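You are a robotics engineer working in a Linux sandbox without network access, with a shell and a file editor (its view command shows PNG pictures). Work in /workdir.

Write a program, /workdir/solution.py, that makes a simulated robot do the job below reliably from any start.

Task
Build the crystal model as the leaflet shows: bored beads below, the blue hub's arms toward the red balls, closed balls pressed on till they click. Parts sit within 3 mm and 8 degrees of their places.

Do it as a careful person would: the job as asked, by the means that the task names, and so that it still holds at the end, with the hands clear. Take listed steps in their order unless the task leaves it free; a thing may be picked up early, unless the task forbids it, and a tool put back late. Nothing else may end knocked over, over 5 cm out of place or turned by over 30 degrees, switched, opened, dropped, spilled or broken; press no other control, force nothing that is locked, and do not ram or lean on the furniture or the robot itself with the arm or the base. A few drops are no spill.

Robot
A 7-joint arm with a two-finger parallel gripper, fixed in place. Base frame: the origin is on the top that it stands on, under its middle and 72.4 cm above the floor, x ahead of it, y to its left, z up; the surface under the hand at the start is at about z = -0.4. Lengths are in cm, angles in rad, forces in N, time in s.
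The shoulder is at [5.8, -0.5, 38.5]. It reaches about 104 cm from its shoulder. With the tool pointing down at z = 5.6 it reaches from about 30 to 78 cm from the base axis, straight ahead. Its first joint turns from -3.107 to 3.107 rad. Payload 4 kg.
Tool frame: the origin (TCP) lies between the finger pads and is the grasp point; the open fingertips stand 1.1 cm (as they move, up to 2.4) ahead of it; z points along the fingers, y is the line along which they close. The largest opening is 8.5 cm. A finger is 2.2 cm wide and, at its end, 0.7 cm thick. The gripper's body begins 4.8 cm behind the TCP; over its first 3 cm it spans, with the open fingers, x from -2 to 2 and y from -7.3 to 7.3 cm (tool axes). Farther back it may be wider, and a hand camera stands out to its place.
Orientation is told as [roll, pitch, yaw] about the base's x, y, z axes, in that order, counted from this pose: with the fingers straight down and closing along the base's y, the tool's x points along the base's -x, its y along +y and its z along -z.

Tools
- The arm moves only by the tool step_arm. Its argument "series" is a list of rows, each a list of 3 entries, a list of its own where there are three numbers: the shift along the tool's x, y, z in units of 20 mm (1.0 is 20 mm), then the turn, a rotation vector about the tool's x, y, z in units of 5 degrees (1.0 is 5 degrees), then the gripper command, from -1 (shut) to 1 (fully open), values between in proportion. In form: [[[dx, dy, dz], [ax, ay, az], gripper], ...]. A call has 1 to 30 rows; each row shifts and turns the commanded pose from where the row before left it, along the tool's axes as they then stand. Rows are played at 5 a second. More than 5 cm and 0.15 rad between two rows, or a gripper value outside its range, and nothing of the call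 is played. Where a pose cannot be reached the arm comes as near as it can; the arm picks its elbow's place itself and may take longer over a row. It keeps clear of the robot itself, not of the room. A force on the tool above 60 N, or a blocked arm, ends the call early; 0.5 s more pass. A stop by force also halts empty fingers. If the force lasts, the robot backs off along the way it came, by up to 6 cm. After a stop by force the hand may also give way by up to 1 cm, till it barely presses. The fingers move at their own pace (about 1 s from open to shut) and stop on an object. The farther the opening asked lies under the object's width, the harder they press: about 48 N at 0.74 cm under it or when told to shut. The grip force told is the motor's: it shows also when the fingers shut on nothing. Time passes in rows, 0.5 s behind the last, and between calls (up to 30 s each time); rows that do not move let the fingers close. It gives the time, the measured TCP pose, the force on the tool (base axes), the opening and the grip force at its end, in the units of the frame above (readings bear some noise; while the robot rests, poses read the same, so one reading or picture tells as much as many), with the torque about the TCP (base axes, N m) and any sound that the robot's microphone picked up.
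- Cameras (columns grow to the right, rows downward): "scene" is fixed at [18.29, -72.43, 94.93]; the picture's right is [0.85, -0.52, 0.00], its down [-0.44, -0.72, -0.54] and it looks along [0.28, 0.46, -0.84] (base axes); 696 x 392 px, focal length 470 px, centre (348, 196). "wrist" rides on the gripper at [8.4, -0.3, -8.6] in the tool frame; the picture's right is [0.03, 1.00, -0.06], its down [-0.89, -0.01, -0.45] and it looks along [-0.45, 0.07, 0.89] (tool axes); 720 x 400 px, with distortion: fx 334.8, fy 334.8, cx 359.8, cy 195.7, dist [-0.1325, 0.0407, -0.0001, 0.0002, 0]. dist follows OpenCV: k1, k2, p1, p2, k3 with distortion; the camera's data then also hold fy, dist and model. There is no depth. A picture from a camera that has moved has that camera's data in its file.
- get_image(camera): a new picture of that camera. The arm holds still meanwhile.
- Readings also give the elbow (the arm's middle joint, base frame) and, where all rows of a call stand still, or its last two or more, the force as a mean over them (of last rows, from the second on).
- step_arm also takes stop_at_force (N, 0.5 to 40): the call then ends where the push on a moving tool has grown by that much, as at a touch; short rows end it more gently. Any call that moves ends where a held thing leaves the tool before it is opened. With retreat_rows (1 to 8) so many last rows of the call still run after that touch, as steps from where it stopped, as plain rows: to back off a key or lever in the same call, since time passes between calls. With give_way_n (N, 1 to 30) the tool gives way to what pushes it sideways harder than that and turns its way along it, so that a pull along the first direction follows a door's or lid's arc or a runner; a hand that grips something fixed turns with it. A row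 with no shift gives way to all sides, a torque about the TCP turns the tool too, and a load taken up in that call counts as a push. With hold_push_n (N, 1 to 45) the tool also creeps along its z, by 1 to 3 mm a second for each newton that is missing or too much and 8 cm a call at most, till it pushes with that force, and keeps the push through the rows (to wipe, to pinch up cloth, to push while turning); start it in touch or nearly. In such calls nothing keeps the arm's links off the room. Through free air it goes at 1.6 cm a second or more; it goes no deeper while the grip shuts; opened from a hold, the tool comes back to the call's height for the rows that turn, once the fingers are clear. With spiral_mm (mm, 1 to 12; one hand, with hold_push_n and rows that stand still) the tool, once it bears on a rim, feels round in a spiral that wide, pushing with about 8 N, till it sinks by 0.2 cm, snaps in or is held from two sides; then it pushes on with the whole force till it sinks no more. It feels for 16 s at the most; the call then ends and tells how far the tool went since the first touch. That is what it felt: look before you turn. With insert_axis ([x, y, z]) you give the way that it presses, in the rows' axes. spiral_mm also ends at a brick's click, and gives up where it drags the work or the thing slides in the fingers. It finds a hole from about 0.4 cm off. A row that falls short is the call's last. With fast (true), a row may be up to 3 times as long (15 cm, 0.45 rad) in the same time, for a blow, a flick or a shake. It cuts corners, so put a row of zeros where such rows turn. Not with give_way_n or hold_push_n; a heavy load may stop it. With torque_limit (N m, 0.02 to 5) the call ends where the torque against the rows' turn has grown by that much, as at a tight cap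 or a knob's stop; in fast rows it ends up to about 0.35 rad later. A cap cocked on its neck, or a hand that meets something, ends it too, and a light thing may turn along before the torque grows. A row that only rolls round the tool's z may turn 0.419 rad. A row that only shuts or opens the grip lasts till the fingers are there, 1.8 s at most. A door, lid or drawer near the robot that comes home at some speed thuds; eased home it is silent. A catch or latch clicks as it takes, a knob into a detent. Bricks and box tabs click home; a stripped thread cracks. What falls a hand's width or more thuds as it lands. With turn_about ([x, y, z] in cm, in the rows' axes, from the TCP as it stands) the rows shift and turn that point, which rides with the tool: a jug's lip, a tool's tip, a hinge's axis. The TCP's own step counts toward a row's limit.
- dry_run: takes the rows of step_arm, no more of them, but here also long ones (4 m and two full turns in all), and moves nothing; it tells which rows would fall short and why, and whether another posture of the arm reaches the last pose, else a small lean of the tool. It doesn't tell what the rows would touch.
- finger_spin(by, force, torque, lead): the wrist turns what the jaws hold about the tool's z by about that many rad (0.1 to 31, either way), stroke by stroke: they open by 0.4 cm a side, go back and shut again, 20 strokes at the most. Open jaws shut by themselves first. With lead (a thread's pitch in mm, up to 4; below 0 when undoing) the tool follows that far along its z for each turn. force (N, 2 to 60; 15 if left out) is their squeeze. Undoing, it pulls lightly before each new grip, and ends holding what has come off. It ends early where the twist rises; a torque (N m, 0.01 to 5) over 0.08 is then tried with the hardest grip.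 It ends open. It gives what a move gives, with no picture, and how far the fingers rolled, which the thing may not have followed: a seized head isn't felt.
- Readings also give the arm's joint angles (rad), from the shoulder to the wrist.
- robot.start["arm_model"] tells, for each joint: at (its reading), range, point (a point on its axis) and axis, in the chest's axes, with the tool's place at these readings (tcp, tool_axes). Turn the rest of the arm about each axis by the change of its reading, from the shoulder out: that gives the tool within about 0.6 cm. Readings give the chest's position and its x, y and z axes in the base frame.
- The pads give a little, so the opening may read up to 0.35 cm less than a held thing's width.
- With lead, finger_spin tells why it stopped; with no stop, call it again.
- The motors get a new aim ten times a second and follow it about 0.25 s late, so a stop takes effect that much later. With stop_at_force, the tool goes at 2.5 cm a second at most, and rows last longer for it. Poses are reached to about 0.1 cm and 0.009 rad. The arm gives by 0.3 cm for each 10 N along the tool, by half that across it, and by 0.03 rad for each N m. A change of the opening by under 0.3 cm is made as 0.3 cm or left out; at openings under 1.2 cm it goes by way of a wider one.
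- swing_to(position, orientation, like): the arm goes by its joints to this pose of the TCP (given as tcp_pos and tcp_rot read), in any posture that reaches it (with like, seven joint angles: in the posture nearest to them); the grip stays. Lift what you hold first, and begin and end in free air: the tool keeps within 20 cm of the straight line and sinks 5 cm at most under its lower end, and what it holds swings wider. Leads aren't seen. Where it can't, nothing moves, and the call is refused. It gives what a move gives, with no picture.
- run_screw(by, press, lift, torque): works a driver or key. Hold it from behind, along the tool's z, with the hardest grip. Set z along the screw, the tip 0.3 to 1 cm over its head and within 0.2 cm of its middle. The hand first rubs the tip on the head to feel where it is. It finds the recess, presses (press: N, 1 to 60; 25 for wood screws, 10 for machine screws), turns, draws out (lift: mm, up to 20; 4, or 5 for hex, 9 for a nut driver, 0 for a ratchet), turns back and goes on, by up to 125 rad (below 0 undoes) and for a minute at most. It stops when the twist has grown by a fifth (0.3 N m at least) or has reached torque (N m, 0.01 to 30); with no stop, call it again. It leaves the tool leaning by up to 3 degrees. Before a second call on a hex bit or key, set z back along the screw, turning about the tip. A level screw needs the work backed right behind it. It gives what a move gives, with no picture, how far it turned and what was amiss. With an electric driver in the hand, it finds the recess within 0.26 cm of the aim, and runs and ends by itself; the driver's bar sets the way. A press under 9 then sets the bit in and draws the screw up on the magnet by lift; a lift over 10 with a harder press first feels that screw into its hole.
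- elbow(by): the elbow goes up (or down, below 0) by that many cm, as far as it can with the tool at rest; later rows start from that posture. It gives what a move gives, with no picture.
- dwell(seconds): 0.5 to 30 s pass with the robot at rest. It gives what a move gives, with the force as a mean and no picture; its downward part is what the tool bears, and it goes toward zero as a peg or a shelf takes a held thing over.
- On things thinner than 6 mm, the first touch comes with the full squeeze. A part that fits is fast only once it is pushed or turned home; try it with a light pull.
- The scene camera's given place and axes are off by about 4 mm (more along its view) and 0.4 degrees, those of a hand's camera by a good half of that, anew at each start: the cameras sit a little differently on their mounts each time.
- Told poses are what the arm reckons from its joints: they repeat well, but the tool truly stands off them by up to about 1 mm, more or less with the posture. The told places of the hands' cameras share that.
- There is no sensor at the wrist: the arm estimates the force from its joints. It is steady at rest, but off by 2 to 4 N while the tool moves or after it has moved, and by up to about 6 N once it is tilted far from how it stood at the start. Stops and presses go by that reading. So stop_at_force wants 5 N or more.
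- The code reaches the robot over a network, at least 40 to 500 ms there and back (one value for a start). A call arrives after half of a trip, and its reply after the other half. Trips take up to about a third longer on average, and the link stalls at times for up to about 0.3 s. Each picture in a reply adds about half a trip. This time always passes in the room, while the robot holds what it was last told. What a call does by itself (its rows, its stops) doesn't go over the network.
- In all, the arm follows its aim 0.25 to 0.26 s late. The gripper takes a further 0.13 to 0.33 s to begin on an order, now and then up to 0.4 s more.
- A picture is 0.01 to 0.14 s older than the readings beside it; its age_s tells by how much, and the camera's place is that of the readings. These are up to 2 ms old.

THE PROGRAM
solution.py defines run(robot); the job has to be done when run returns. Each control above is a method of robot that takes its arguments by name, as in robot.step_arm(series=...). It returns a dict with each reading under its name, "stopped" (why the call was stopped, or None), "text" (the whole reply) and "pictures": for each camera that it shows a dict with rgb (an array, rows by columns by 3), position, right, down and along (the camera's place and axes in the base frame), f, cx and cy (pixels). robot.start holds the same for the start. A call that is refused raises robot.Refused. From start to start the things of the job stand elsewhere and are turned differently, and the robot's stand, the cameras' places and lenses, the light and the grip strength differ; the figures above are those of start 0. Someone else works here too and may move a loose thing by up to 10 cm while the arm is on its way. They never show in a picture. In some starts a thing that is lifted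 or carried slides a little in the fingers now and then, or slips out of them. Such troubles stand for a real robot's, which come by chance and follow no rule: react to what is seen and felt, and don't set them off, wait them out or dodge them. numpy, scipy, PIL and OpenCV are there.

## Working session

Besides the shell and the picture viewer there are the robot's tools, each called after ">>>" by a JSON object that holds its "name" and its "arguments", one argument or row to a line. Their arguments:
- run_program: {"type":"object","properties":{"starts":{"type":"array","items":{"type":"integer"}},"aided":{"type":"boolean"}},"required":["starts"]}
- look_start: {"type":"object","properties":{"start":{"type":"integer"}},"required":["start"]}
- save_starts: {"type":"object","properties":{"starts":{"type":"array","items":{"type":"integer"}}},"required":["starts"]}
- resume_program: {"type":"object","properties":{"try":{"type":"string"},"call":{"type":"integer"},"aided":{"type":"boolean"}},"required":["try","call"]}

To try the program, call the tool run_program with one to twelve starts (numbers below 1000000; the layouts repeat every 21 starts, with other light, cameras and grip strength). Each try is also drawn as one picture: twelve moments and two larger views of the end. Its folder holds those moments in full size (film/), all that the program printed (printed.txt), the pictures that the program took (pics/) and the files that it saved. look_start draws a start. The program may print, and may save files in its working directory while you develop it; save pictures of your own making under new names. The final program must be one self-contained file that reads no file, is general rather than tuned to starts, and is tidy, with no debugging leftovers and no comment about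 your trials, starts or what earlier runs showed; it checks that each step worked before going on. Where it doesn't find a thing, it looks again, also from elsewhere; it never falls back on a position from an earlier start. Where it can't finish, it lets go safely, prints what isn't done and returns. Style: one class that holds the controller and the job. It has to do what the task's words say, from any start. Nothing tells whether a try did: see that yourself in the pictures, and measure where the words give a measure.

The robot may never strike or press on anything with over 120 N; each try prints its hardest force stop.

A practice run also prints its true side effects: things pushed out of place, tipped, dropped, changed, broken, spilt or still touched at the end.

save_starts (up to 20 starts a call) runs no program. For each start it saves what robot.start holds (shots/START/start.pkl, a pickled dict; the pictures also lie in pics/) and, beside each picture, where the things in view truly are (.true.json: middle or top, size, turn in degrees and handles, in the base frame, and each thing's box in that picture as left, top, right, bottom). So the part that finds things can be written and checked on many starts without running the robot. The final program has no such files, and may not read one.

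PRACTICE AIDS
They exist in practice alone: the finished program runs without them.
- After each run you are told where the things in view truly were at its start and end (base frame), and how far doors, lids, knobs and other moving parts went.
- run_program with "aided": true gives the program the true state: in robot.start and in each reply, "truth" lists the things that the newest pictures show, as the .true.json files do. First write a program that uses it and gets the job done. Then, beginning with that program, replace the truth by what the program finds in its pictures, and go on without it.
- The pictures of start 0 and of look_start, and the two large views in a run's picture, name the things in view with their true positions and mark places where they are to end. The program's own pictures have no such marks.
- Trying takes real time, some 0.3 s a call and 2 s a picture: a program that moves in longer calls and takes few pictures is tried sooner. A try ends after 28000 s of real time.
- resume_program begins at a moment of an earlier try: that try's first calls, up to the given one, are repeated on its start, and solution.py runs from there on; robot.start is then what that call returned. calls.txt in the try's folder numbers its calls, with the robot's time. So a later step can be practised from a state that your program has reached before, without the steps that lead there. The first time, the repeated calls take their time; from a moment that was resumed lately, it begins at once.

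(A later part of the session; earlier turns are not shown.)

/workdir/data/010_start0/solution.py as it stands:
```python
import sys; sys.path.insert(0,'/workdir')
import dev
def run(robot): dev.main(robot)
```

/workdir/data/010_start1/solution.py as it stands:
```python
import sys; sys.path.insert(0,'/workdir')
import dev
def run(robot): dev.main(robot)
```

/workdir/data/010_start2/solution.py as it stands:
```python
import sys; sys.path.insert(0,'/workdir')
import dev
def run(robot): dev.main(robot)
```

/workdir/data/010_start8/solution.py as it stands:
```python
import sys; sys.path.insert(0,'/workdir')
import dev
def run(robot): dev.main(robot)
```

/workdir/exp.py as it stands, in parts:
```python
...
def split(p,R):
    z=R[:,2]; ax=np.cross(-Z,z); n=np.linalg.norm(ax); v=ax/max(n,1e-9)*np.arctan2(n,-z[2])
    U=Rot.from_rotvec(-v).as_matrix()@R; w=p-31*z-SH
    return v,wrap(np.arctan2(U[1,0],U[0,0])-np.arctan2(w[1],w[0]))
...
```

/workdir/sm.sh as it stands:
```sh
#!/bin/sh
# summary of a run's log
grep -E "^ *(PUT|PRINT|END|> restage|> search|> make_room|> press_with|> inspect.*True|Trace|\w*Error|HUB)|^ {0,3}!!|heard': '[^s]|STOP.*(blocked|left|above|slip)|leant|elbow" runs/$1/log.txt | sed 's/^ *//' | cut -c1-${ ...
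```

>>> {"name": "run_program", "arguments": {
  "starts": [600,601,602,603,604,606,607,608,609,610]
}}

```text
start 600: the program ran to its end; ended at 1154 s after 968 calls; force stops 0; side effects: none; picture: runs/037_start600/film.png
truly, at the start (base frame, cm): crystal model base middle [38.5, 14.2, 6.9], turned -139.0 degrees; green bead middle [23.6, -5.8, 2.4], turned -101.0 degrees; green bead middle [39.5, -8.2, 1.2], turned -106.0 degrees; green bead middle [22.2, -24.3, 1.2], turned 80.0 degrees; green bead middle [54.6, 31.2, 1.2], turned -30.0 degrees; red bead middle [17.9, 5.4, 1.0], turned -126.0 degrees; blue hub middle [61.1, 35.4, 3.3], turned -48.0 degrees; green ball middle [49.4, 20.1, 2.5], turned -132.0 degrees; green ball middle [29.7, -18.0, 1.3], turned 59.0 degrees; green ball middle [68.6, 14.0, 1.3], turned -84.0 degrees; green ball middle [30.9, -6.8, 2.5], turned 76.0 degrees; red ball middle [8.8, -22.6, 1.1], turned -156.0 degrees; red ball middle [32.6, 1.1, 1.1], turned 171.0 degrees; red ball middle [57.1, 27.5, 2.3], turned -109.0 degrees; red ball middle [18.0, -14.2, 2.3], turned 118.0 degrees; red ball middle [56.5, 4.7, 1.1], turned -149.0 degrees
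truly, at the end (base frame, cm): crystal model base middle [38.5, 14.2, 6.9], turned -139.0 degrees; green bead middle [38.0, 7.2, 4.1], turned -78.0 degrees; green bead middle [38.9, 21.3, 4.1], turned -56.0 degrees; green bead middle [45.6, 13.8, 4.1], turned 163.0 degrees; green bead middle [31.5, 14.6, 4.1], turned -4.0 degrees; red bead middle [38.5, 14.2, 4.1], turned 143.0 degrees; blue hub middle [38.5, 14.2, 9.0], turned -49.0 degrees; green ball middle [38.9, 21.3, 14.1], turned -123.0 degrees; green ball middle [38.1, 7.2, 14.1], turned 110.0 degrees; green ball middle [31.4, 14.7, 14.1], turned -71.0 degrees; green ball middle [45.6, 13.8, 14.1], turned 44.0 degrees; red ball middle [34.8, 10.9, 9.1], turned -65.0 degrees; red ball middle [42.3, 17.5, 9.1], turned -178.0 degrees; red ball middle [35.2, 18.0, 9.1], turned 179.0 degrees; red ball middle [41.8, 10.5, 9.1], turned -119.0 degrees; red ball middle [38.5, 14.2, 14.1], turned -19.0 degrees
The model is built.

start 601: the simulator could not run this start; take another

start 602: the program ran to its end; ended at 801 s after 621 calls; force stops 0; side effects: none; picture: runs/037_start602/film.png
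truly, at the start (base frame, cm): crystal model base middle [53.0, 6.9, 7.0], turned 41.0 degrees; green bead middle [53.4, -8.8, 1.4], turned 45.0 degrees; green bead middle [32.5, -10.5, 2.6], turned 87.0 degrees; green bead middle [44.2, -13.5, 1.4], turned 169.0 degrees; green bead middle [80.0, 28.6, 2.6], turned -109.0 degrees; red bead middle [41.8, 16.1, 1.2], turned -76.0 degrees; blue hub middle [60.1, 27.5, 2.1], turned -9.0 degrees; green ball middle [37.3, 4.6, 2.7], turned 137.0 degrees; green ball middle [39.0, -17.9, 1.5], turned 125.0 degrees; green ball middle [71.4, 30.1, 2.7], turned -6.0 degrees; green ball middle [81.9, 39.3, 1.5], turned -111.0 degrees; red ball middle [30.3, 6.9, 1.3], turned -141.0 degrees; red ball middle [32.3, -15.1, 2.5], turned 6.0 degrees; red ball middle [91.6, 22.3, 1.3], turned -144.0 degrees; red ball middle [62.9, 16.9, 2.5], turned 155.0 degrees; red ball middle [74.9, 12.4, 1.3], turned -109.0 degrees
truly, at the end (base frame, cm): crystal model base middle [52.8, 7.0, 7.0], turned 40.0 degrees; green bead middle [53.5, 14.0, 4.2], turned 86.0 degrees; green bead middle [52.2, -0.1, 4.2], turned 112.0 degrees; green bead middle [45.8, 7.5, 4.2], turned -153.0 degrees; green bead middle [59.9, 6.4, 4.2], turned -133.0 degrees; red bead middle [52.8, 7.0, 4.2], turned -98.0 degrees; blue hub middle [52.8, 6.9, 9.2], turned 42.0 degrees; green ball middle [53.4, 14.0, 14.3], turned 145.0 degrees; green ball middle [45.8, 7.5, 14.3], turned 162.0 degrees; green ball middle [52.3, -0.1, 14.3], turned -28.0 degrees; green ball middle [59.9, 6.4, 14.3], turned -10.0 degrees; red ball middle [49.0, 3.7, 9.3], turned -151.0 degrees; red ball middle [56.1, 3.1, 9.3], turned 88.0 degrees; red ball middle [52.8, 7.0, 14.3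], turned -43.0 degrees; red ball middle [56.7, 10.2, 9.3], turned -165.0 degrees; red ball middle [49.6, 10.8, 9.3], turned -90.0 degrees
The model is built.

start 603: the program ran to its end; ended at 734 s after 648 calls; force stops 0; side effects: none; picture: runs/037_start603/film.png
truly, at the start (base frame, cm): crystal model base middle [55.1, -21.5, 6.8], turned -73.0 degrees; green bead middle [35.9, -15.8, 2.4], turned 24.0 degrees; green bead middle [42.3, -21.2, 1.2], turned 178.0 degrees; green bead middle [34.2, -9.4, 1.2], turned -43.0 degrees; green bead middle [89.6, -21.7, 1.2], turned 119.0 degrees; red bead middle [24.5, -9.6, 0.9], turned 14.0 degrees; blue hub middle [95.8, -11.1, 3.2], turned 6.0 degrees; green ball middle [16.6, -34.0, 1.2], turned -79.0 degrees; green ball middle [42.5, -26.6, 1.2], turned 1.0 degrees; green ball middle [66.3, -3.1, 1.2], turned -122.0 degrees; green ball middle [72.2, -13.5, 2.4], turned 65.0 degrees; red ball middle [25.5, -32.7, 1.0], turned -133.0 degrees; red ball middle [59.5, -5.5, 1.0], turned 50.0 degrees; red ball middle [54.1, -7.7, 1.0], turned -122.0 degrees; red ball middle [75.2, -2.6, 1.0], turned 8.0 degrees; red ball middle [21.0, -20.7, 2.2], turned -149.0 degrees
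truly, at the end (base frame, cm): crystal model base middle [55.1, -21.5, 6.8], turned -73.0 degrees; green bead middle [48.9, -18.2, 4.0], turned 25.0 degrees; green bead middle [58.4, -15.3, 4.0], turned -175.0 degrees; green bead middle [51.7, -27.7, 4.0], turned -48.0 degrees; green bead middle [61.3, -24.8, 4.0], turned -125.0 degrees; red bead middle [55.1, -21.5, 4.0], turned 16.0 degrees; blue hub middle [55.1, -21.5, 8.9], turned 107.0 degrees; green ball middle [61.3, -24.8, 14.1], turned -29.0 degrees; green ball middle [58.4, -15.3, 14.1], turned 21.0 degrees; green ball middle [51.8, -27.7, 14.1], turned -151.0 degrees; green ball middle [48.9, -18.2, 14.1], turned 61.0 degrees; red ball middle [55.1, -21.5, 14.1], turned -96.0 degrees; red ball middle [53.6, -16.7, 9.1], turned 13.0 degrees; red ball middle [59.9, -20.1, 9.1], turned -120.0 degrees; red ball middle [56.5, -26.3, 9.1], turned -30.0 degrees; red ball middle [50.3, -23.0, 9.1], turned -108.0 degrees
The model is built.

start 604: the program ran to its end; ended at 883 s after 694 calls; force stops 0; side effects: none; picture: runs/037_start604/film.png
truly, at the start (base frame, cm): crystal model base middle [36.0, -23.6, 6.4], turned -6.0 degrees; green bead middle [2.5, -35.0, 0.7], turned -78.0 degrees; green bead middle [17.9, -13.3, 0.7], turned 19.0 degrees; green bead middle [17.3, -30.8, 1.9], turned 102.0 degrees; green bead middle [46.9, -39.9, 0.7], turned -47.0 degrees; red bead middle [15.0, -23.2, 1.7], turned 18.0 degrees; blue hub middle [59.2, -29.4, 4.0], turned 34.0 degrees; green ball middle [-5.4, -21.9, 0.8], turned 86.0 degrees; green ball middle [40.5, -37.3, 0.8], turned 36.0 degrees; green ball middle [49.8, -26.3, 2.0], turned 63.0 degrees; green ball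 middle [76.2, -33.1, 0.8], turned -114.0 degrees; red ball middle [32.1, -36.0, 0.6], turned 24.0 degrees; red ball middle [71.0, -20.2, 1.8], turned 123.0 degrees; red ball middle [78.5, -27.2, 0.6], turned -10.0 degrees; red ball middle [63.9, -19.6, 1.8], turned 2.0 degrees; red ball middle [2.6, -25.1, 1.8], turned 69.0 degrees
truly, at the end (base frame, cm): crystal model base middle [35.9, -23.6, 6.4], turned -6.0 degrees; green bead middle [40.4, -29.1, 3.6], turned -26.0 degrees; green bead middle [41.4, -19.1, 3.6], turned -1.0 degrees; green bead middle [30.5, -28.1, 3.6], turned 129.0 degrees; green bead middle [31.4, -18.1, 3.6], turned -46.0 degrees; red bead middle [35.9, -23.6, 3.6], turned 95.0 degrees; blue hub middle [35.9, -23.5, 8.5], turned -7.0 degrees; green ball middle [41.4, -19.1, 13.6], turned -178.0 degrees; green ball middle [30.5, -28.1, 13.6], turned 32.0 degrees; green ball middle [31.5, -18.1, 13.6], turned 52.0 degrees; green ball middle [40.4, -29.1, 13.6], turned -143.0 degrees; red ball middle [36.5, -18.6, 8.6], turned 6.0 degrees; red ball middle [40.9, -24.1, 8.6], turned 56.0 degrees; red ball middle [35.9, -23.6, 13.6], turned 81.0 degrees; red ball middle [31.0, -23.1, 8.6], turned -10.0 degrees; red ball middle [35.4, -28.6, 8.6], turned -147.0 degrees
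The model is built.

start 606: the program ran to its end; ended at 682 s after 587 calls; force stops 0; side effects: none; picture: runs/037_start606/film.png
truly, at the start (base frame, cm): crystal model base middle [38.5, -5.0, 7.0], turned -47.0 degrees; green bead middle [43.0, 17.5, 2.5], turned -179.0 degrees; green bead middle [20.5, -28.3, 1.3], turned 90.0 degrees; green bead middle [9.2, -34.2, 2.5], turned 63.0 degrees; green bead middle [28.6, 13.4, 1.3], turned 171.0 degrees; red bead middle [24.5, 3.0, 1.1], turned 38.0 degrees; blue hub middle [42.4, 30.4, 4.6], turned 69.0 degrees; green ball middle [55.0, 27.7, 2.6], turned -155.0 degrees; green ball middle [6.1, -14.9, 1.4], turned 117.0 degrees; green ball middle [63.9, 23.4, 1.4], turned 135.0 degrees; green ball middle [12.9, -28.5, 2.6], turned -83.0 degrees; red ball middle [17.5, -5.1, 1.2], turned 31.0 degrees; red ball middle [34.2, -18.6, 1.2], turned -164.0 degrees; red ball middle [60.4, 34.1, 1.2], turned 128.0 degrees; red ball middle [15.4, -18.7, 2.4], turned 143.0 degrees; red ball middle [57.0, 12.4, 1.2], turned -61.0 degrees
truly, at the end (base frame, cm): crystal model base middle [38.5, -5.0, 7.0], turned -47.0 degrees; green bead middle [31.5, -4.7, 4.2], turned 140.0 degrees; green bead middle [38.3, -12.0, 4.2], turned 82.0 degrees; green bead middle [45.5, -5.2, 4.2], turned 147.0 degrees; green bead middle [38.7, 2.1, 4.2], turned 166.0 degrees; red bead middle [38.5, -5.0, 4.2], turned 29.0 degrees; blue hub middle [38.5, -5.0, 9.1], turned 44.0 degrees; green ball middle [31.4, -4.7, 14.2], turned 164.0 degrees; green ball middle [45.6, -5.2, 14.2], turned 151.0 degrees; green ball middle [38.2, -12.0, 14.2], turned 90.0 degrees; green ball middle [38.7, 2.1, 14.2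], turned -5.0 degrees; red ball middle [38.5, -5.0, 14.2], turned 1.0 degrees; red ball middle [42.2, -1.6, 9.2], turned -157.0 degrees; red ball middle [34.8, -8.4, 9.2], turned 111.0 degrees; red ball middle [41.9, -8.6, 9.2], turned -41.0 degrees; red ball middle [35.1, -1.3, 9.2], turned -91.0 degrees
The model is built.

start 607: the program ran to its end; ended at 714 s after 546 calls; force stops 0; side effects: none; picture: runs/037_start607/film.png
truly, at the start (base frame, cm): crystal model base middle [48.5, -7.8, 6.5], turned 22.0 degrees; green bead middle [39.2, -14.6, 0.9], turned -151.0 degrees; green bead middle [19.6, -29.9, 0.9], turned 115.0 degrees; green bead middle [29.9, -3.5, 0.9], turned -67.0 degrees; green bead middle [70.0, -18.0, 0.9], turned -147.0 degrees; red bead middle [25.0, -29.0, 0.6], turned 54.0 degrees; blue hub middle [76.0, -4.2, 4.1], turned 146.0 degrees; green ball middle [8.5, -25.0, 0.9], turned 45.0 degrees; green ball middle [54.0, -21.4, 0.9], turned -124.0 degrees; green ball middle [64.1, 5.5, 0.9], turned 17.0 degrees; green ball middle [38.4, 1.6, 0.9], turned -147.0 degrees; red ball middle [34.8, -22.2, 1.9], turned -125.0 degrees; red ball middle [23.3, -17.9, 1.9], turned -117.0 degrees; red ball middle [64.6, -8.6, 1.9], turned -124.0 degrees; red ball middle [77.9, -12.2, 1.9], turned 179.0 degrees; red ball middle [85.5, -10.6, 1.9], turned 11.0 degrees
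truly, at the end (base frame, cm): crystal model base middle [48.0, -7.7, 6.5], turned 22.0 degrees; green bead middle [50.8, -1.2, 3.7], turned -120.0 degrees; green bead middle [54.5, -10.5, 3.7], turned -165.0 degrees; green bead middle [41.5, -4.9, 3.7], turned -65.0 degrees; green bead middle [45.2, -14.2, 3.7], turned -123.0 degrees; red bead middle [48.0, -7.7, 3.7], turned 112.0 degrees; blue hub middle [48.0, -7.7, 8.6], turned 110.0 degrees; green ball middle [54.5, -10.5, 13.7], turned 121.0 degrees; green ball middle [41.5, -4.9, 13.7], turned -115.0 degrees; green ball middle [45.2, -14.2, 13.7], turned -10.0 degrees; green ball middle [50.8, -1.2, 13.7], turned -149.0 degrees; red ball middle [46.1, -3.1, 8.8], turned -121.0 degrees; red ball middle [43.4, -9.6, 8.8], turned -63.0 degrees; red ball middle [52.6, -5.8, 8.8], turned -120.0 degrees; red ball middle [49.9, -12.3, 8.8], turned -147.0 degrees; red ball middle [48.0, -7.7, 13.8], turned -8.0 degrees
The model is built.

start 608: the program ran to its end; ended at 764 s after 592 calls; force stops 0; side effects: none; picture: runs/037_start608/film.png
truly, at the start (base frame, cm): crystal model base middle [41.1, -23.3, 6.3], turned 98.0 degrees; green bead middle [45.7, -9.5, 0.6], turned 111.0 degrees; green bead middle [1.7, -26.9, 0.6], turned 37.0 degrees; green bead middle [16.5, -22.2, 1.8], turned -82.0 degrees; green bead middle [83.9, -9.5, 0.6], turned -45.0 degrees; red bead middle [21.2, -32.0, 0.4], turned 123.0 degrees; blue hub middle [83.5, -19.1, 2.6], turned -156.0 degrees; green ball middle [23.3, -15.7, 1.9], turned 123.0 degrees; green ball middle [15.7, -32.6, 0.7], turned 8.0 degrees; green ball middle [55.0, -6.3, 0.7], turned 49.0 degrees; green ball middle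 [52.5, -20.1, 0.7], turned -83.0 degrees; red ball middle [22.5, -35.6, 0.5], turned 5.0 degrees; red ball middle [8.3, -36.0, 0.5], turned -133.0 degrees; red ball middle [67.1, -27.8, 0.5], turned 55.0 degrees; red ball middle [61.3, -26.0, 0.5], turned 102.0 degrees; red ball middle [55.7, -26.6, 0.5], turned -25.0 degrees
truly, at the end (base frame, cm): crystal model base middle [41.1, -23.3, 6.3], turned 98.0 degrees; green bead middle [46.7, -27.6, 3.4], turned -57.0 degrees; green bead middle [35.5, -19.0, 3.4], turned 99.0 degrees; green bead middle [45.3, -17.7, 3.4], turned -33.0 degrees; green bead middle [36.8, -28.9, 3.4], turned -75.0 degrees; red bead middle [41.0, -23.2, 3.4], turned 138.0 degrees; blue hub middle [41.0, -23.3, 8.4], turned -172.0 degrees; green ball middle [35.4, -19.0, 13.5], turned 130.0 degrees; green ball middle [46.7, -27.6, 13.5], turned 46.0 degrees; green ball middle [36.8, -28.9, 13.5], turned 14.0 degrees; green ball middle [45.3, -17.7, 13.5], turned -86.0 degrees; red ball middle [36.1, -24.0, 8.5], turned 112.0 degrees; red ball middle [41.1, -23.3, 13.5], turned -81.0 degrees; red ball middle [41.7, -28.3, 8.5], turned 153.0 degrees; red ball middle [40.4, -18.3, 8.5], turned 130.0 degrees; red ball middle [46.0, -22.6, 8.5], turned 9.0 degrees
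The model is built.

start 609: the program ran to its end; ended at 834 s after 684 calls; force stops 0; side effects: none; picture: runs/037_start609/film.png
truly, at the start (base frame, cm): crystal model base middle [48.7, -30.7, 6.8], turned 172.0 degrees; green bead middle [20.6, -17.0, 2.3], turned 86.0 degrees; green bead middle [33.2, -37.7, 1.1], turned 2.0 degrees; green bead middle [65.2, -26.6, 2.3], turned 82.0 degrees; green bead middle [96.4, -27.3, 1.1], turned 148.0 degrees; red bead middle [13.2, -39.9, 0.9], turned 87.0 degrees; blue hub middle [91.6, -22.3, 3.2], turned 5.0 degrees; green ball middle [25.9, -30.8, 2.4], turned -135.0 degrees; green ball middle [7.6, -23.6, 2.4], turned -45.0 degrees; green ball middle [70.0, -18.0, 1.2], turned -81.0 degrees; green ball middle [62.4, -35.4, 1.2], turned 13.0 degrees; red ball middle [29.8, -12.4, 1.0], turned -34.0 degrees; red ball middle [20.9, -22.2, 2.2], turned -12.0 degrees; red ball middle [27.7, -25.7, 2.2], turned -93.0 degrees; red ball middle [74.2, -22.3, 2.2], turned -93.0 degrees; red ball middle [67.8, -36.9, 1.0], turned -149.0 degrees
truly, at the end (base frame, cm): crystal model base middle [48.6, -30.7, 6.8], turned 172.0 degrees; green bead middle [42.9, -34.8, 4.0], turned 100.0 degrees; green bead middle [44.4, -25.0, 4.0], turned 24.0 degrees; green bead middle [52.8, -36.3, 4.0], turned 58.0 degrees; green bead middle [54.3, -26.5, 4.0], turned 173.0 degrees; red bead middle [48.6, -30.6, 4.0], turned 138.0 degrees; blue hub middle [48.6, -30.7, 8.9], turned 81.0 degrees; green ball middle [42.9, -34.9, 14.0], turned -128.0 degrees; green ball middle [54.3, -26.4, 14.0], turned 10.0 degrees; green ball middle [52.8, -36.3, 14.0], turned -104.0 degrees; green ball middle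 [44.4, -25.0, 14.0], turned 10.0 degrees; red ball middle [47.9, -35.6, 9.0], turned 47.0 degrees; red ball middle [48.6, -30.7, 14.0], turned 8.0 degrees; red ball middle [43.7, -29.9, 9.0], turned -33.0 degrees; red ball middle [53.5, -31.4, 9.0], turned -57.0 degrees; red ball middle [49.3, -25.7, 9.0], turned 169.0 degrees
The model is built.

start 610: the program ran to its end; ended at 6004 s after 3626 calls; force stops 0; side effects: xt green bead0 on the floor; picture: runs/037_start610/film.png
truly, at the start (base frame, cm): crystal model base middle [37.0, -28.3, 6.4], turned -6.0 degrees; green bead middle [11.6, -32.4, 0.7], turned 131.0 degrees; green bead middle [20.3, -22.1, 1.9], turned -47.0 degrees; green bead middle [27.5, -40.3, 0.7], turned 73.0 degrees; green bead middle [38.5, -40.6, 0.7], turned -156.0 degrees; red bead middle [5.7, -39.5, 0.5], turned 177.0 degrees; blue hub middle [55.3, -43.5, 2.8], turned -98.0 degrees; green ball middle [0.0, -26.6, 2.0], turned 145.0 degrees; green ball middle [6.7, -16.6, 2.0], turned 118.0 degrees; green ball middle [47.1, -33.4, 0.8], turned -86.0 degrees; green ball middle [71.5, -42.2, 0.8], turned -180.0 degrees; red ball middle [15.2, -16.7, 1.8], turned -119.0 degrees; red ball middle [0.8, -37.2, 0.6], turned -165.0 degrees; red ball middle [79.6, -33.6, 0.6], turned 82.0 degrees; red ball middle [58.9, -37.2, 1.8], turned -142.0 degrees; red ball middle [54.4, -19.9, 0.6], turned 63.0 degrees
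truly, at the end (base frame, cm): crystal model base middle [37.0, -28.3, 6.4], turned -6.0 degrees; green bead middle [63.4, -81.0, -71.3], turned -162.0 degrees; green bead middle [41.4, -33.7, 3.6], turned -35.0 degrees; green bead middle [31.5, -32.8, 3.6], turned 99.0 degrees; green bead middle [32.6, -22.8, 3.6], turned -144.0 degrees; red bead middle [37.1, -28.2, 3.6], turned -142.0 degrees; blue hub middle [55.3, -43.5, 2.8], turned -98.0 degrees; green ball middle [0.0, -26.6, 2.0], turned 145.0 degrees; green ball middle [6.7, -16.6, 2.0], turned 118.0 degrees; green ball middle [35.1, -40.1, 0.8], turned -100.0 degrees; green ball middle [71.5, -42.2, 0.8], turned -180.0 degrees; red ball middle [15.2, -16.7, 1.8], turned -119.0 degrees; red ball middle [0.8, -37.2, 0.6], turned -165.0 degrees; red ball middle [79.6, -33.6, 0.6], turned 82.0 degrees; red ball middle [58.9, -37.2, 1.8], turned -142.0 degrees; red ball middle [54.4, -19.9, 0.6], turned 63.0 degrees
Not done: no green bead was found; no green bead on the rod at (5, -5); no blue hub on the rod at (0, 0); no red ball on the rod at (5, 0); no red ball on the rod at (0, 5); no red ball on the rod at (-5, 0); no red ball on the rod at (0, -5); no red ball on the rod at (0, 0); no green ball on the rod at (5, 5); no green ball on the rod at (-5, 5); no green ball on the rod at (-5, -5); no green ball on the rod at (5, -5)
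```

```bash
cd /workdir; ls runs/037_start610 runs/037_start610/film | head -40; ls runs/037_start610/pics | wc -l; sed -n 1,5p runs/037_start610/calls.txt | cut -c1-250; cat ds.py | head -40; cat off.py | head -60
```

```text
runs/037_start610:
calls.txt
film
film.png
pics
printed.txt
solution.py

runs/037_start610/film:
00_0s.png
01_148s.png
02_545s.png
03_1151s.png
04_1833s.png
05_2351s.png
06_2870s.png
07_3503s.png
08_4294s.png
09_5020s.png
10_5523s.png
11_6004s.png
1612
1 1.6 s step_arm
2 4.2 s step_arm
3 4.6 s get_image
4 5.4 s dry_run
5 8.4 s step_arm
import core as K, numpy as np, pickle, glob, json, cv2
from numpy.linalg import norm
from scipy.spatial.transform import Rotation as Rot
np.set_printoptions(precision=2,suppress=True,linewidth=200)
def recs(run):
    f=open(run+'/rec.pkl','rb'); out=[]
    while True:
        try: out.append(K.Record(**pickle.load(f)))
        except EOFError: break
    fs=sorted(glob.glob(run+'/pics/*.png'),key=lambda p:int(p.split('/')[-1].split('_')[0]))[2:]
    for r,p in zip(out,fs):
        r.file=p; r.run=run; r.p=np.array(r.reading['tcp_pos']); r.R=Rot.from_euler('xyz',r.reading['tcp_rot']).as_matrix()@K.TOOL_DOWN
    return out[:len(fs)]
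def view(r,mount=None):
    d=json.load(open(r.file[:-4]+'.json')); d['rgb']=cv2.imread(r.file)[:,:,::-1]
    v=K.make_view(d,r.gains[r.cam])
    if r.cam=='wrist':
        K.correct_mount(v,r.mount if mount is None else mount); K.hide(v,K.carried(K.hand_spheres(r.reading['finger_gap'],r.camera),r.p,r.R))
    return v
def true(r,p,word=''):
    return min((t for t in r.truth if word in t['name']),key=lambda t:norm(p-t['centre']))
def sheet(ims,cols,name='v/m.png'):
    h,w=ims[0].shape[:2]; rows=-(-len(ims)//cols); S=np.zeros((rows*h,cols*w,3),np.uint8)
    for k,i in enumerate(ims): S[k//cols*h:k//cols*h+i.shape[0],k%cols*w:k%cols*w+i.shape[1]]=i
    cv2.imwrite(name,S[:,:,::-1])
def outline(v,c,R,n=40):
    d=c-v.position; L=norm(d); return K.project(v,c+K.circle(d/L,n)*R*L/np.sqrt(L*L-R*R))
"""A builder rebuilt offline from a run's log, with the parts at their true places at a given call."""
from ds import *
import re
from numpy import array
def builder(run,n=0):
    R=recs('runs/'+run); line=[l for l in open('runs/%s/log.txt'%run) if 'leaflet' in l and 'boards' in l][-1]
    b=K.CrystalBuilder.__new__(K.CrystalBuilder)
    r=next(r for r in R if r.n>=n and 'survey' not in r.stack and r.truth and r.base is not None)
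    b.leaflet=eval(re.search('leaflet (.*) boards',line)[1]); b.boards=eval(re.search('boards (.*) spots',line)[1])
    b.table,b.base,b.built,b.held,b.camera,b.reading,b.aim,b.gap,b.setbacks=r.table,r.base,r.built,None,r.camera,r.reading,(r.p,r.R),8.5,0
    loose=lambda r:[t for t in r.truth if t['name'].split()[0] in K.RADIUS and -3<t['centre'][2]<6 and norm((t['centre']-b.base[:3])[:2])>8]
    b.parts=[K.new_part(t['name'].split()[0],np.array(t['centre']),False) for t in loose(r)]
    places=np.array([t['centre'] for t in loose(next(r for r in R if r.truth and r.cam=='wrist'))])
    b.places=places; b.spots,b.walls=K.spots_among([*places,K.SHOULDER],b.table),K.walls_round(places)
    b.used_spots=[]; b.sight=K.unit([-0.45,0.07,0.89]); return b
```

View /workdir/runs/037_start610/film.png

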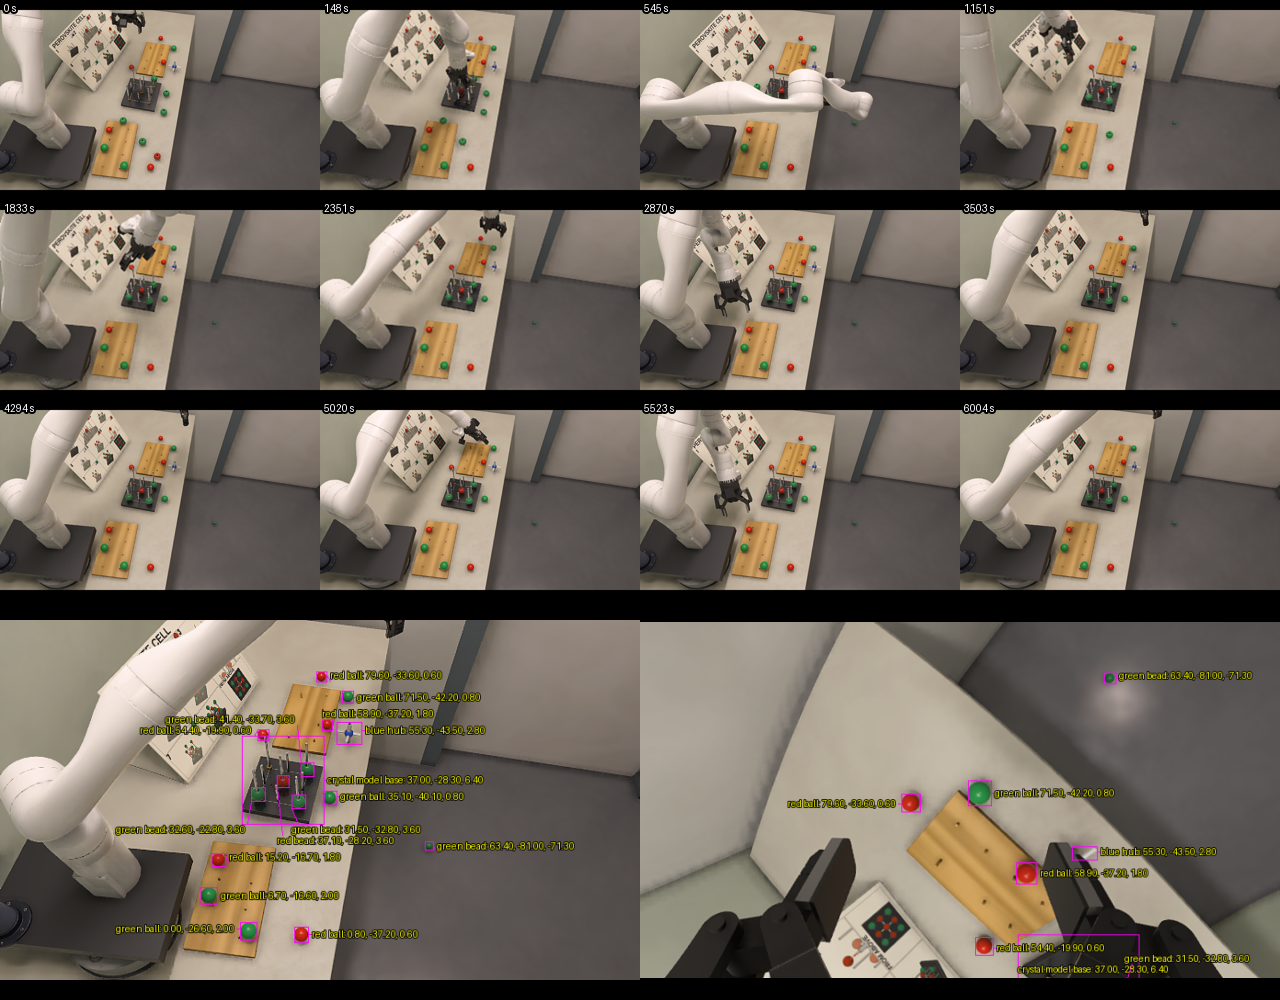

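```bash
cd /workdir && awk '$4=="get_image"{n++; if ($2>130 && $2<420) printf "%d:%s@%s ", n+1,$1,$2}' runs/037_start610/calls.txt; echo; ls runs/037_start610/pics | sort -n | sed -n 1,12p; cat stub.py; cat br.sh lg.sh
```

```text
15:76@134.3 16:82@142.8 17:86@150.7 18:90@156.3 19:100@172.6 20:106@181.1 21:110@189.1 22:114@194.7 23:124@210.8 24:127@215.4 25:131@223.8 26:135@229.6 27:139@235.2 28:149@251.2 29:152@256.4 30:156@264.2 31:160@270.5 32:170@286.4 33:178@301.2 34:181@306.1 35:190@322.0 36:193@325.9 37:206@349.2 38:212@360.4 39:219@373.2 40:225@381.6 41:228@384.6 42:238@401.2 43:241@405.5 44:243@407.6 45:249@415.3 46:251@417.3 
000_scene.json
000_scene.png
000_wrist.json
000_wrist.png
003_scene.json
003_scene.png
009_wrist.json
009_wrist.png
014_wrist.json
014_wrist.png
018_wrist.json
018_wrist.png
import sys
sys.path.insert(0,'/workdir')
import dev
def run(robot):
    dev.main(robot)
#!/bin/sh
# br.sh NNN : a very brief summary of all tries of one run
for d in runs/$1_*; do echo "== $(basename $d) tips $(grep -c '> press_with' $d/log.txt) leant $(grep -c leant $d/log.txt) elbow $(grep -c ' elbow ' $d/log.txt) $(grep -hE '^ (END|CLOCK)' $d/log.txt | tr -d '\n')"
sh sm.sh $(basename $d) 130 | grep -vE "elbow|HUB|fingertips|inspect|END|is built" | sed 's/  */ /g; s/err \[[^]]*\]//; s/PUT.*tilt/ ->/; s/PUT <.*/ ->/; s/> restage/R/; s/\[[^]]*\] n[0-9]* //; s/ d0 f[0-9]//' | sed 's/^#.*held thing.*//' | uniq | tr '\n' ';' | cut -c1-${2:-900}; echo; done
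#!/bin/sh
# lg.sh RUN FROM TO : the log between two call numbers
awk -v a="$2" -v b="$3" '$1~/^#/{n=substr($1,2)+0} n>=a&&n<=b{print}' runs/$1/log.txt | grep -E '^ *(#|>|<|!!|[A-Z])' | grep -vE '> (measure_load|track_base|settle|stance|next_part|hover|raise_elbow)|< hover|img' | sed 's/^ *//; s/, / /g; s/STOP stopped in/STOP/; s/  */ /g' | uniq | cut -c1-${4:-135}
```

```bash
cd /workdir && cat > sheet.py <<'E'
import sys,glob,cv2,numpy as np
run,a,b=sys.argv[1],int(sys.argv[2]),int(sys.argv[3]); cols=int(sys.argv[4]) if len(sys.argv)>4 else 4
fs=sorted((int(p.split('/')[-1].split('_')[0]),p) for p in glob.glob('runs/%s/pics/*.png'%run))
ims=[]
w=1440//cols; h=w*400//720
for n,p in fs:
    if a<=n<=b:
        i=cv2.resize(cv2.imread(p),(w,h),interpolation=cv2.INTER_AREA); cv2.putText(i,str(n),(4,16),0,0.55,(0,255,255),2); ims.append(i)
rows=-(-len(ims)//cols); S=np.zeros((rows*h,cols*w,3),np.uint8)
for k,i in enumerate(ims): S[k//cols*h:k//cols*h+h,k%cols*w:k%cols*w+w]=i
cv2.imwrite('v/m.png',S)
E
python sheet.py 037_start610 76 245
```

```text
(no output)
```

View /workdir/v/m.png

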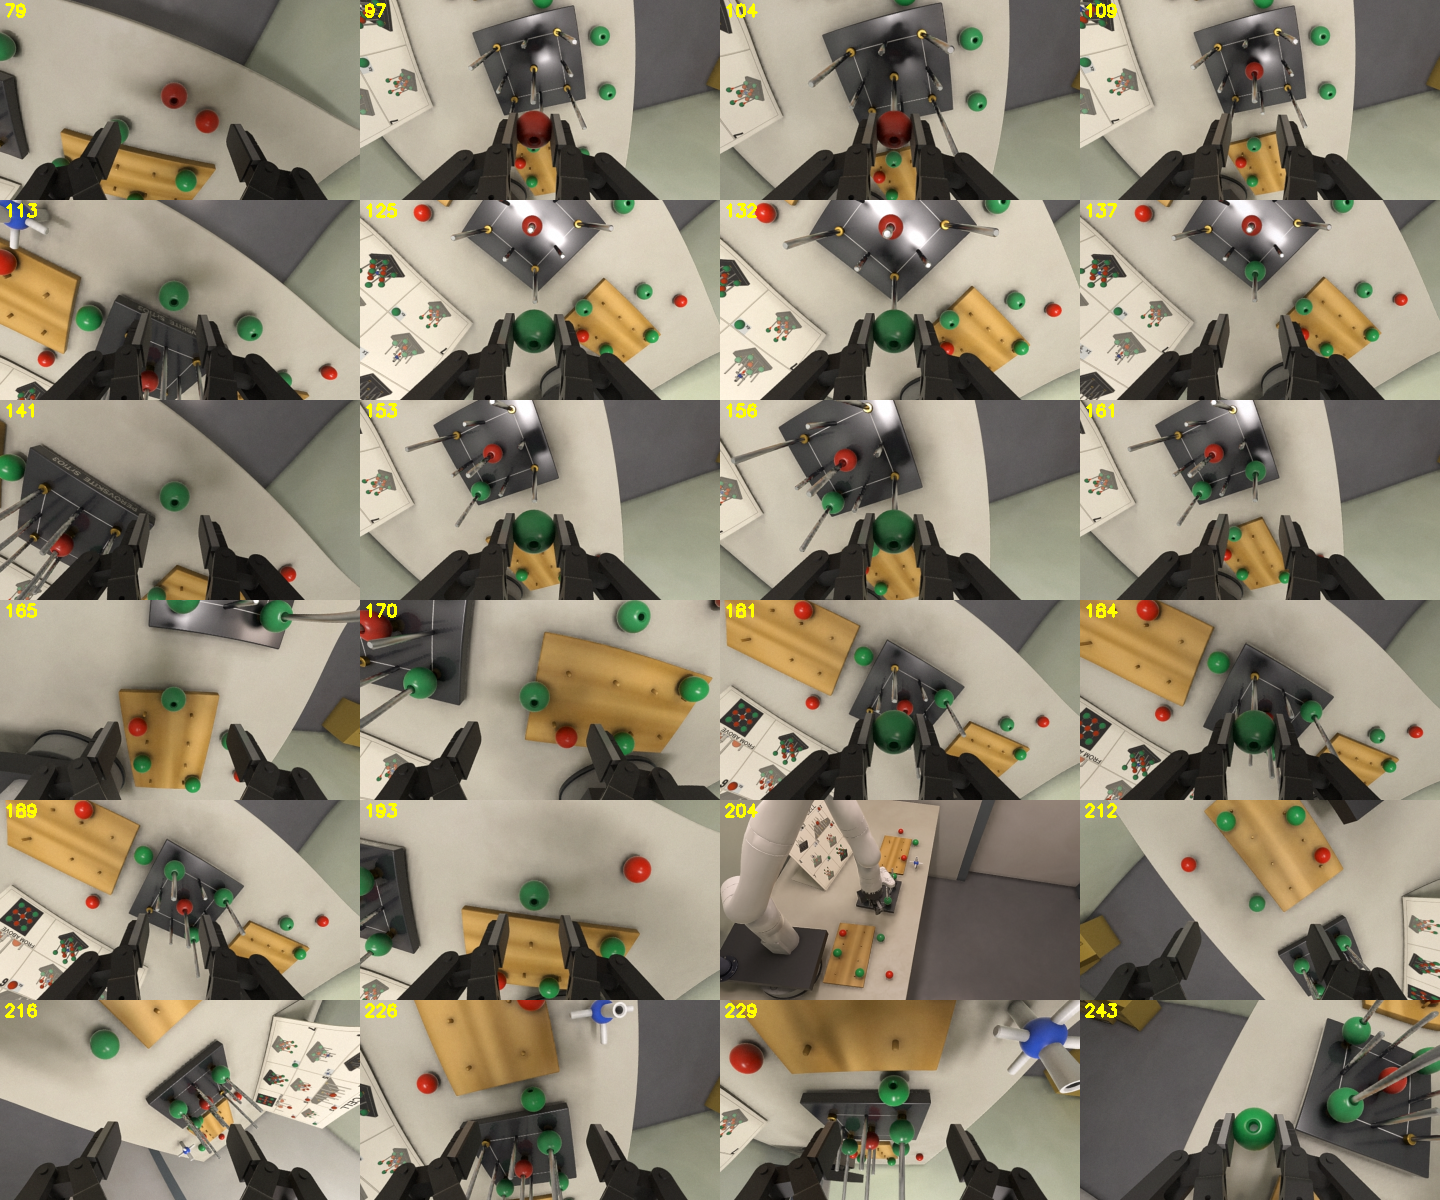

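```bash
cd /workdir && python sheet.py 037_start610 204 330 4; cp v/m.png v/m2.png; sed -n 193,260p runs/037_start610/calls.txt | tr '\n' ';' | sed 's/ s / /g; s/step_arm/S/g'
```

```text
193 325.9 get_image;194 328.1 S;195 331.2 S;196 332.6 S;197 334.9 S;198 336.1 S;199 337.7 S;200 338.3 dry_run;201 339.7 S;202 342.3 S;203 344.7 S;204 347.1 S;205 348.7 S;206 349.2 get_image;207 352.5 S;208 355.6 S;209 357.2 S;210 358.4 S;211 360.0 S;212 360.4 get_image;213 362.7 S;214 363.2 dry_run;215 365.3 S;216 368.3 S;217 371.1 S;218 372.7 S;219 373.2 get_image;220 374.1 dry_run;221 375.5 S;222 377.9 S;223 379.6 elbow;224 381.1 S;225 381.6 get_image;226 382.5 dry_run;227 384.1 S;228 384.6 get_image;229 386.9 S;230 389.9 S;231 391.3 S;232 393.4 S;233 394.5 S;234 396.2 S;235 396.9 dry_run;236 398.7 S;237 400.7 S;238 401.2 get_image;239 402.9 S;240 405.0 S;241 405.5 get_image;242 407.0 S;243 407.6 get_image;244 409.1 S;245 410.2 S;246 411.4 S;247 412.6 S;248 414.8 S;249 415.3 get_image;250 416.8 S;251 417.3 get_image;252 418.8 S;253 421.1 S;254 421.6 get_image;255 423.1 S;256 423.6 get_image;257 425.1 S;258 427.4 S;259 427.9 get_image;260 429.4 S;
```

View /workdir/v/m2.png

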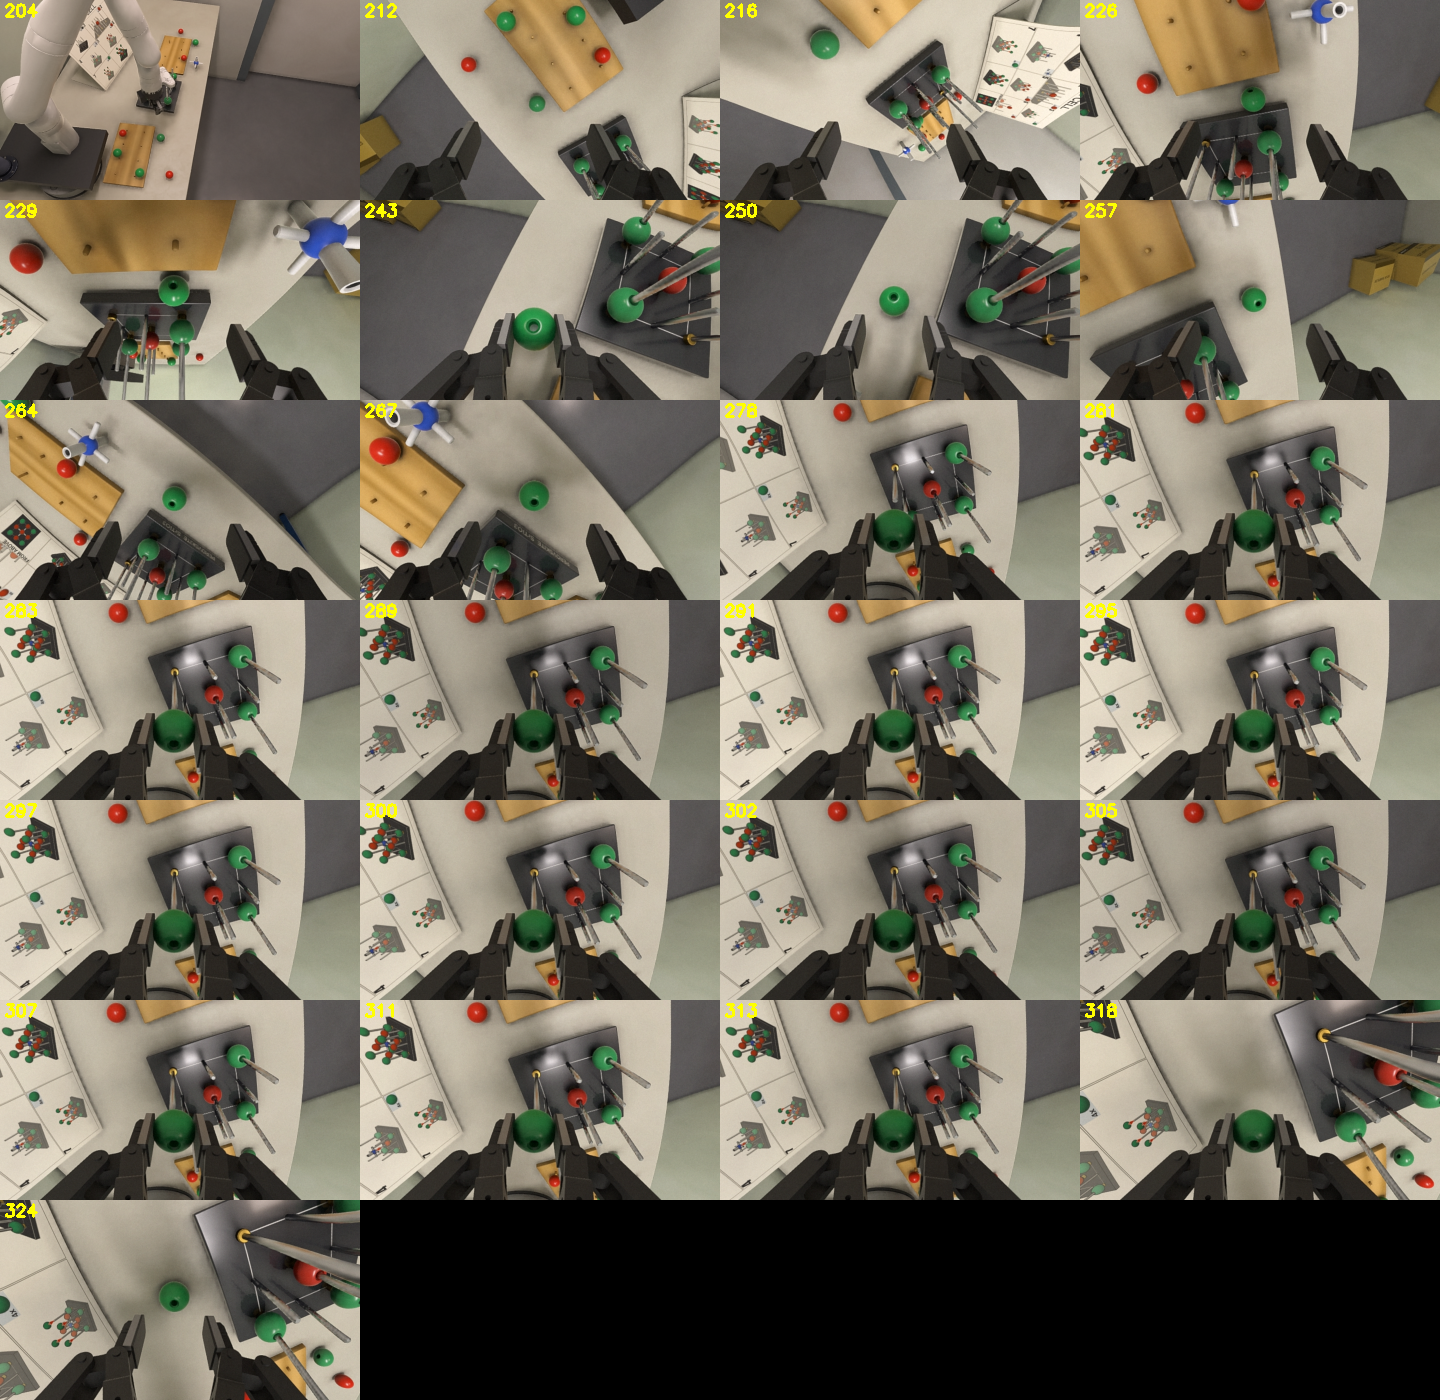

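```bash
cd /workdir && python sheet.py 037_start610 325 420 4; cp stub.py solution.py
```

```text
(no output)
```

View /workdir/v/m.png

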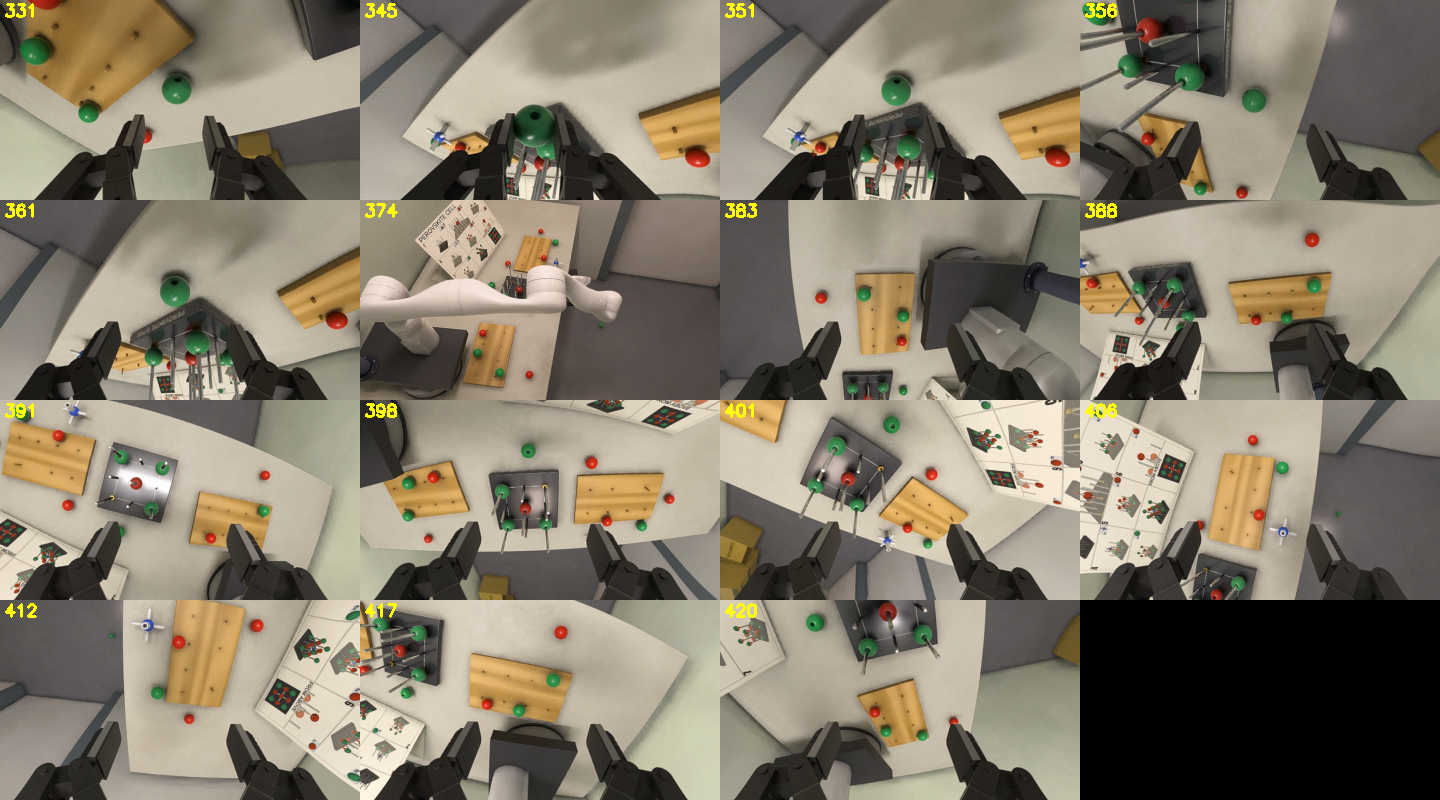

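>>> {"name": "run_program", "arguments": {
  "starts": [610],
  "aided": true
}}

```text
start 610: the program ran to its end; ended at 1377 s after 827 calls; force stops 0; side effects: none; picture: runs/038_start610/film.png
truly, at the start (base frame, cm): crystal model base middle [37.0, -28.3, 6.4], turned -6.0 degrees; green bead middle [11.6, -32.4, 0.7], turned 131.0 degrees; green bead middle [20.3, -22.1, 1.9], turned -47.0 degrees; green bead middle [27.5, -40.3, 0.7], turned 73.0 degrees; green bead middle [38.5, -40.6, 0.7], turned -156.0 degrees; red bead middle [5.7, -39.5, 0.5], turned 177.0 degrees; blue hub middle [55.3, -43.5, 2.8], turned -98.0 degrees; green ball middle [0.0, -26.6, 2.0], turned 145.0 degrees; green ball middle [6.7, -16.6, 2.0], turned 118.0 degrees; green ball middle [47.1, -33.4, 0.8], turned -86.0 degrees; green ball middle [71.5, -42.2, 0.8], turned -180.0 degrees; red ball middle [15.2, -16.7, 1.8], turned -119.0 degrees; red ball middle [0.8, -37.2, 0.6], turned -165.0 degrees; red ball middle [79.6, -33.6, 0.6], turned 82.0 degrees; red ball middle [58.9, -37.2, 1.8], turned -142.0 degrees; red ball middle [54.4, -19.9, 0.6], turned 63.0 degrees
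truly, at the end (base frame, cm): crystal model base middle [37.0, -28.3, 6.4], turned -6.0 degrees; green bead middle [42.5, -23.8, 3.6], turned 176.0 degrees; green bead middle [41.5, -33.8, 3.6], turned -57.0 degrees; green bead middle [31.5, -32.7, 3.6], turned 107.0 degrees; green bead middle [32.6, -22.7, 3.6], turned -144.0 degrees; red bead middle [37.0, -28.3, 3.6], turned -147.0 degrees; blue hub middle [37.0, -28.3, 8.5], turned -96.0 degrees; green ball middle [32.6, -22.8, 13.6], turned -166.0 degrees; green ball middle [41.4, -33.8, 13.6], turned 176.0 degrees; green ball middle [42.5, -23.8, 13.6], turned 140.0 degrees; green ball middle [31.5, -32.7, 13.6], turned 164.0 degrees; red ball middle [42.0, -28.8, 8.6], turned -119.0 degrees; red ball middle [36.5, -33.3, 8.6], turned -135.0 degrees; red ball middle [37.0, -28.3, 13.6], turned -11.0 degrees; red ball middle [32.0, -27.8, 8.6], turned -96.0 degrees; red ball middle [37.5, -23.3, 8.6], turned 64.0 degrees
The model is built.
```

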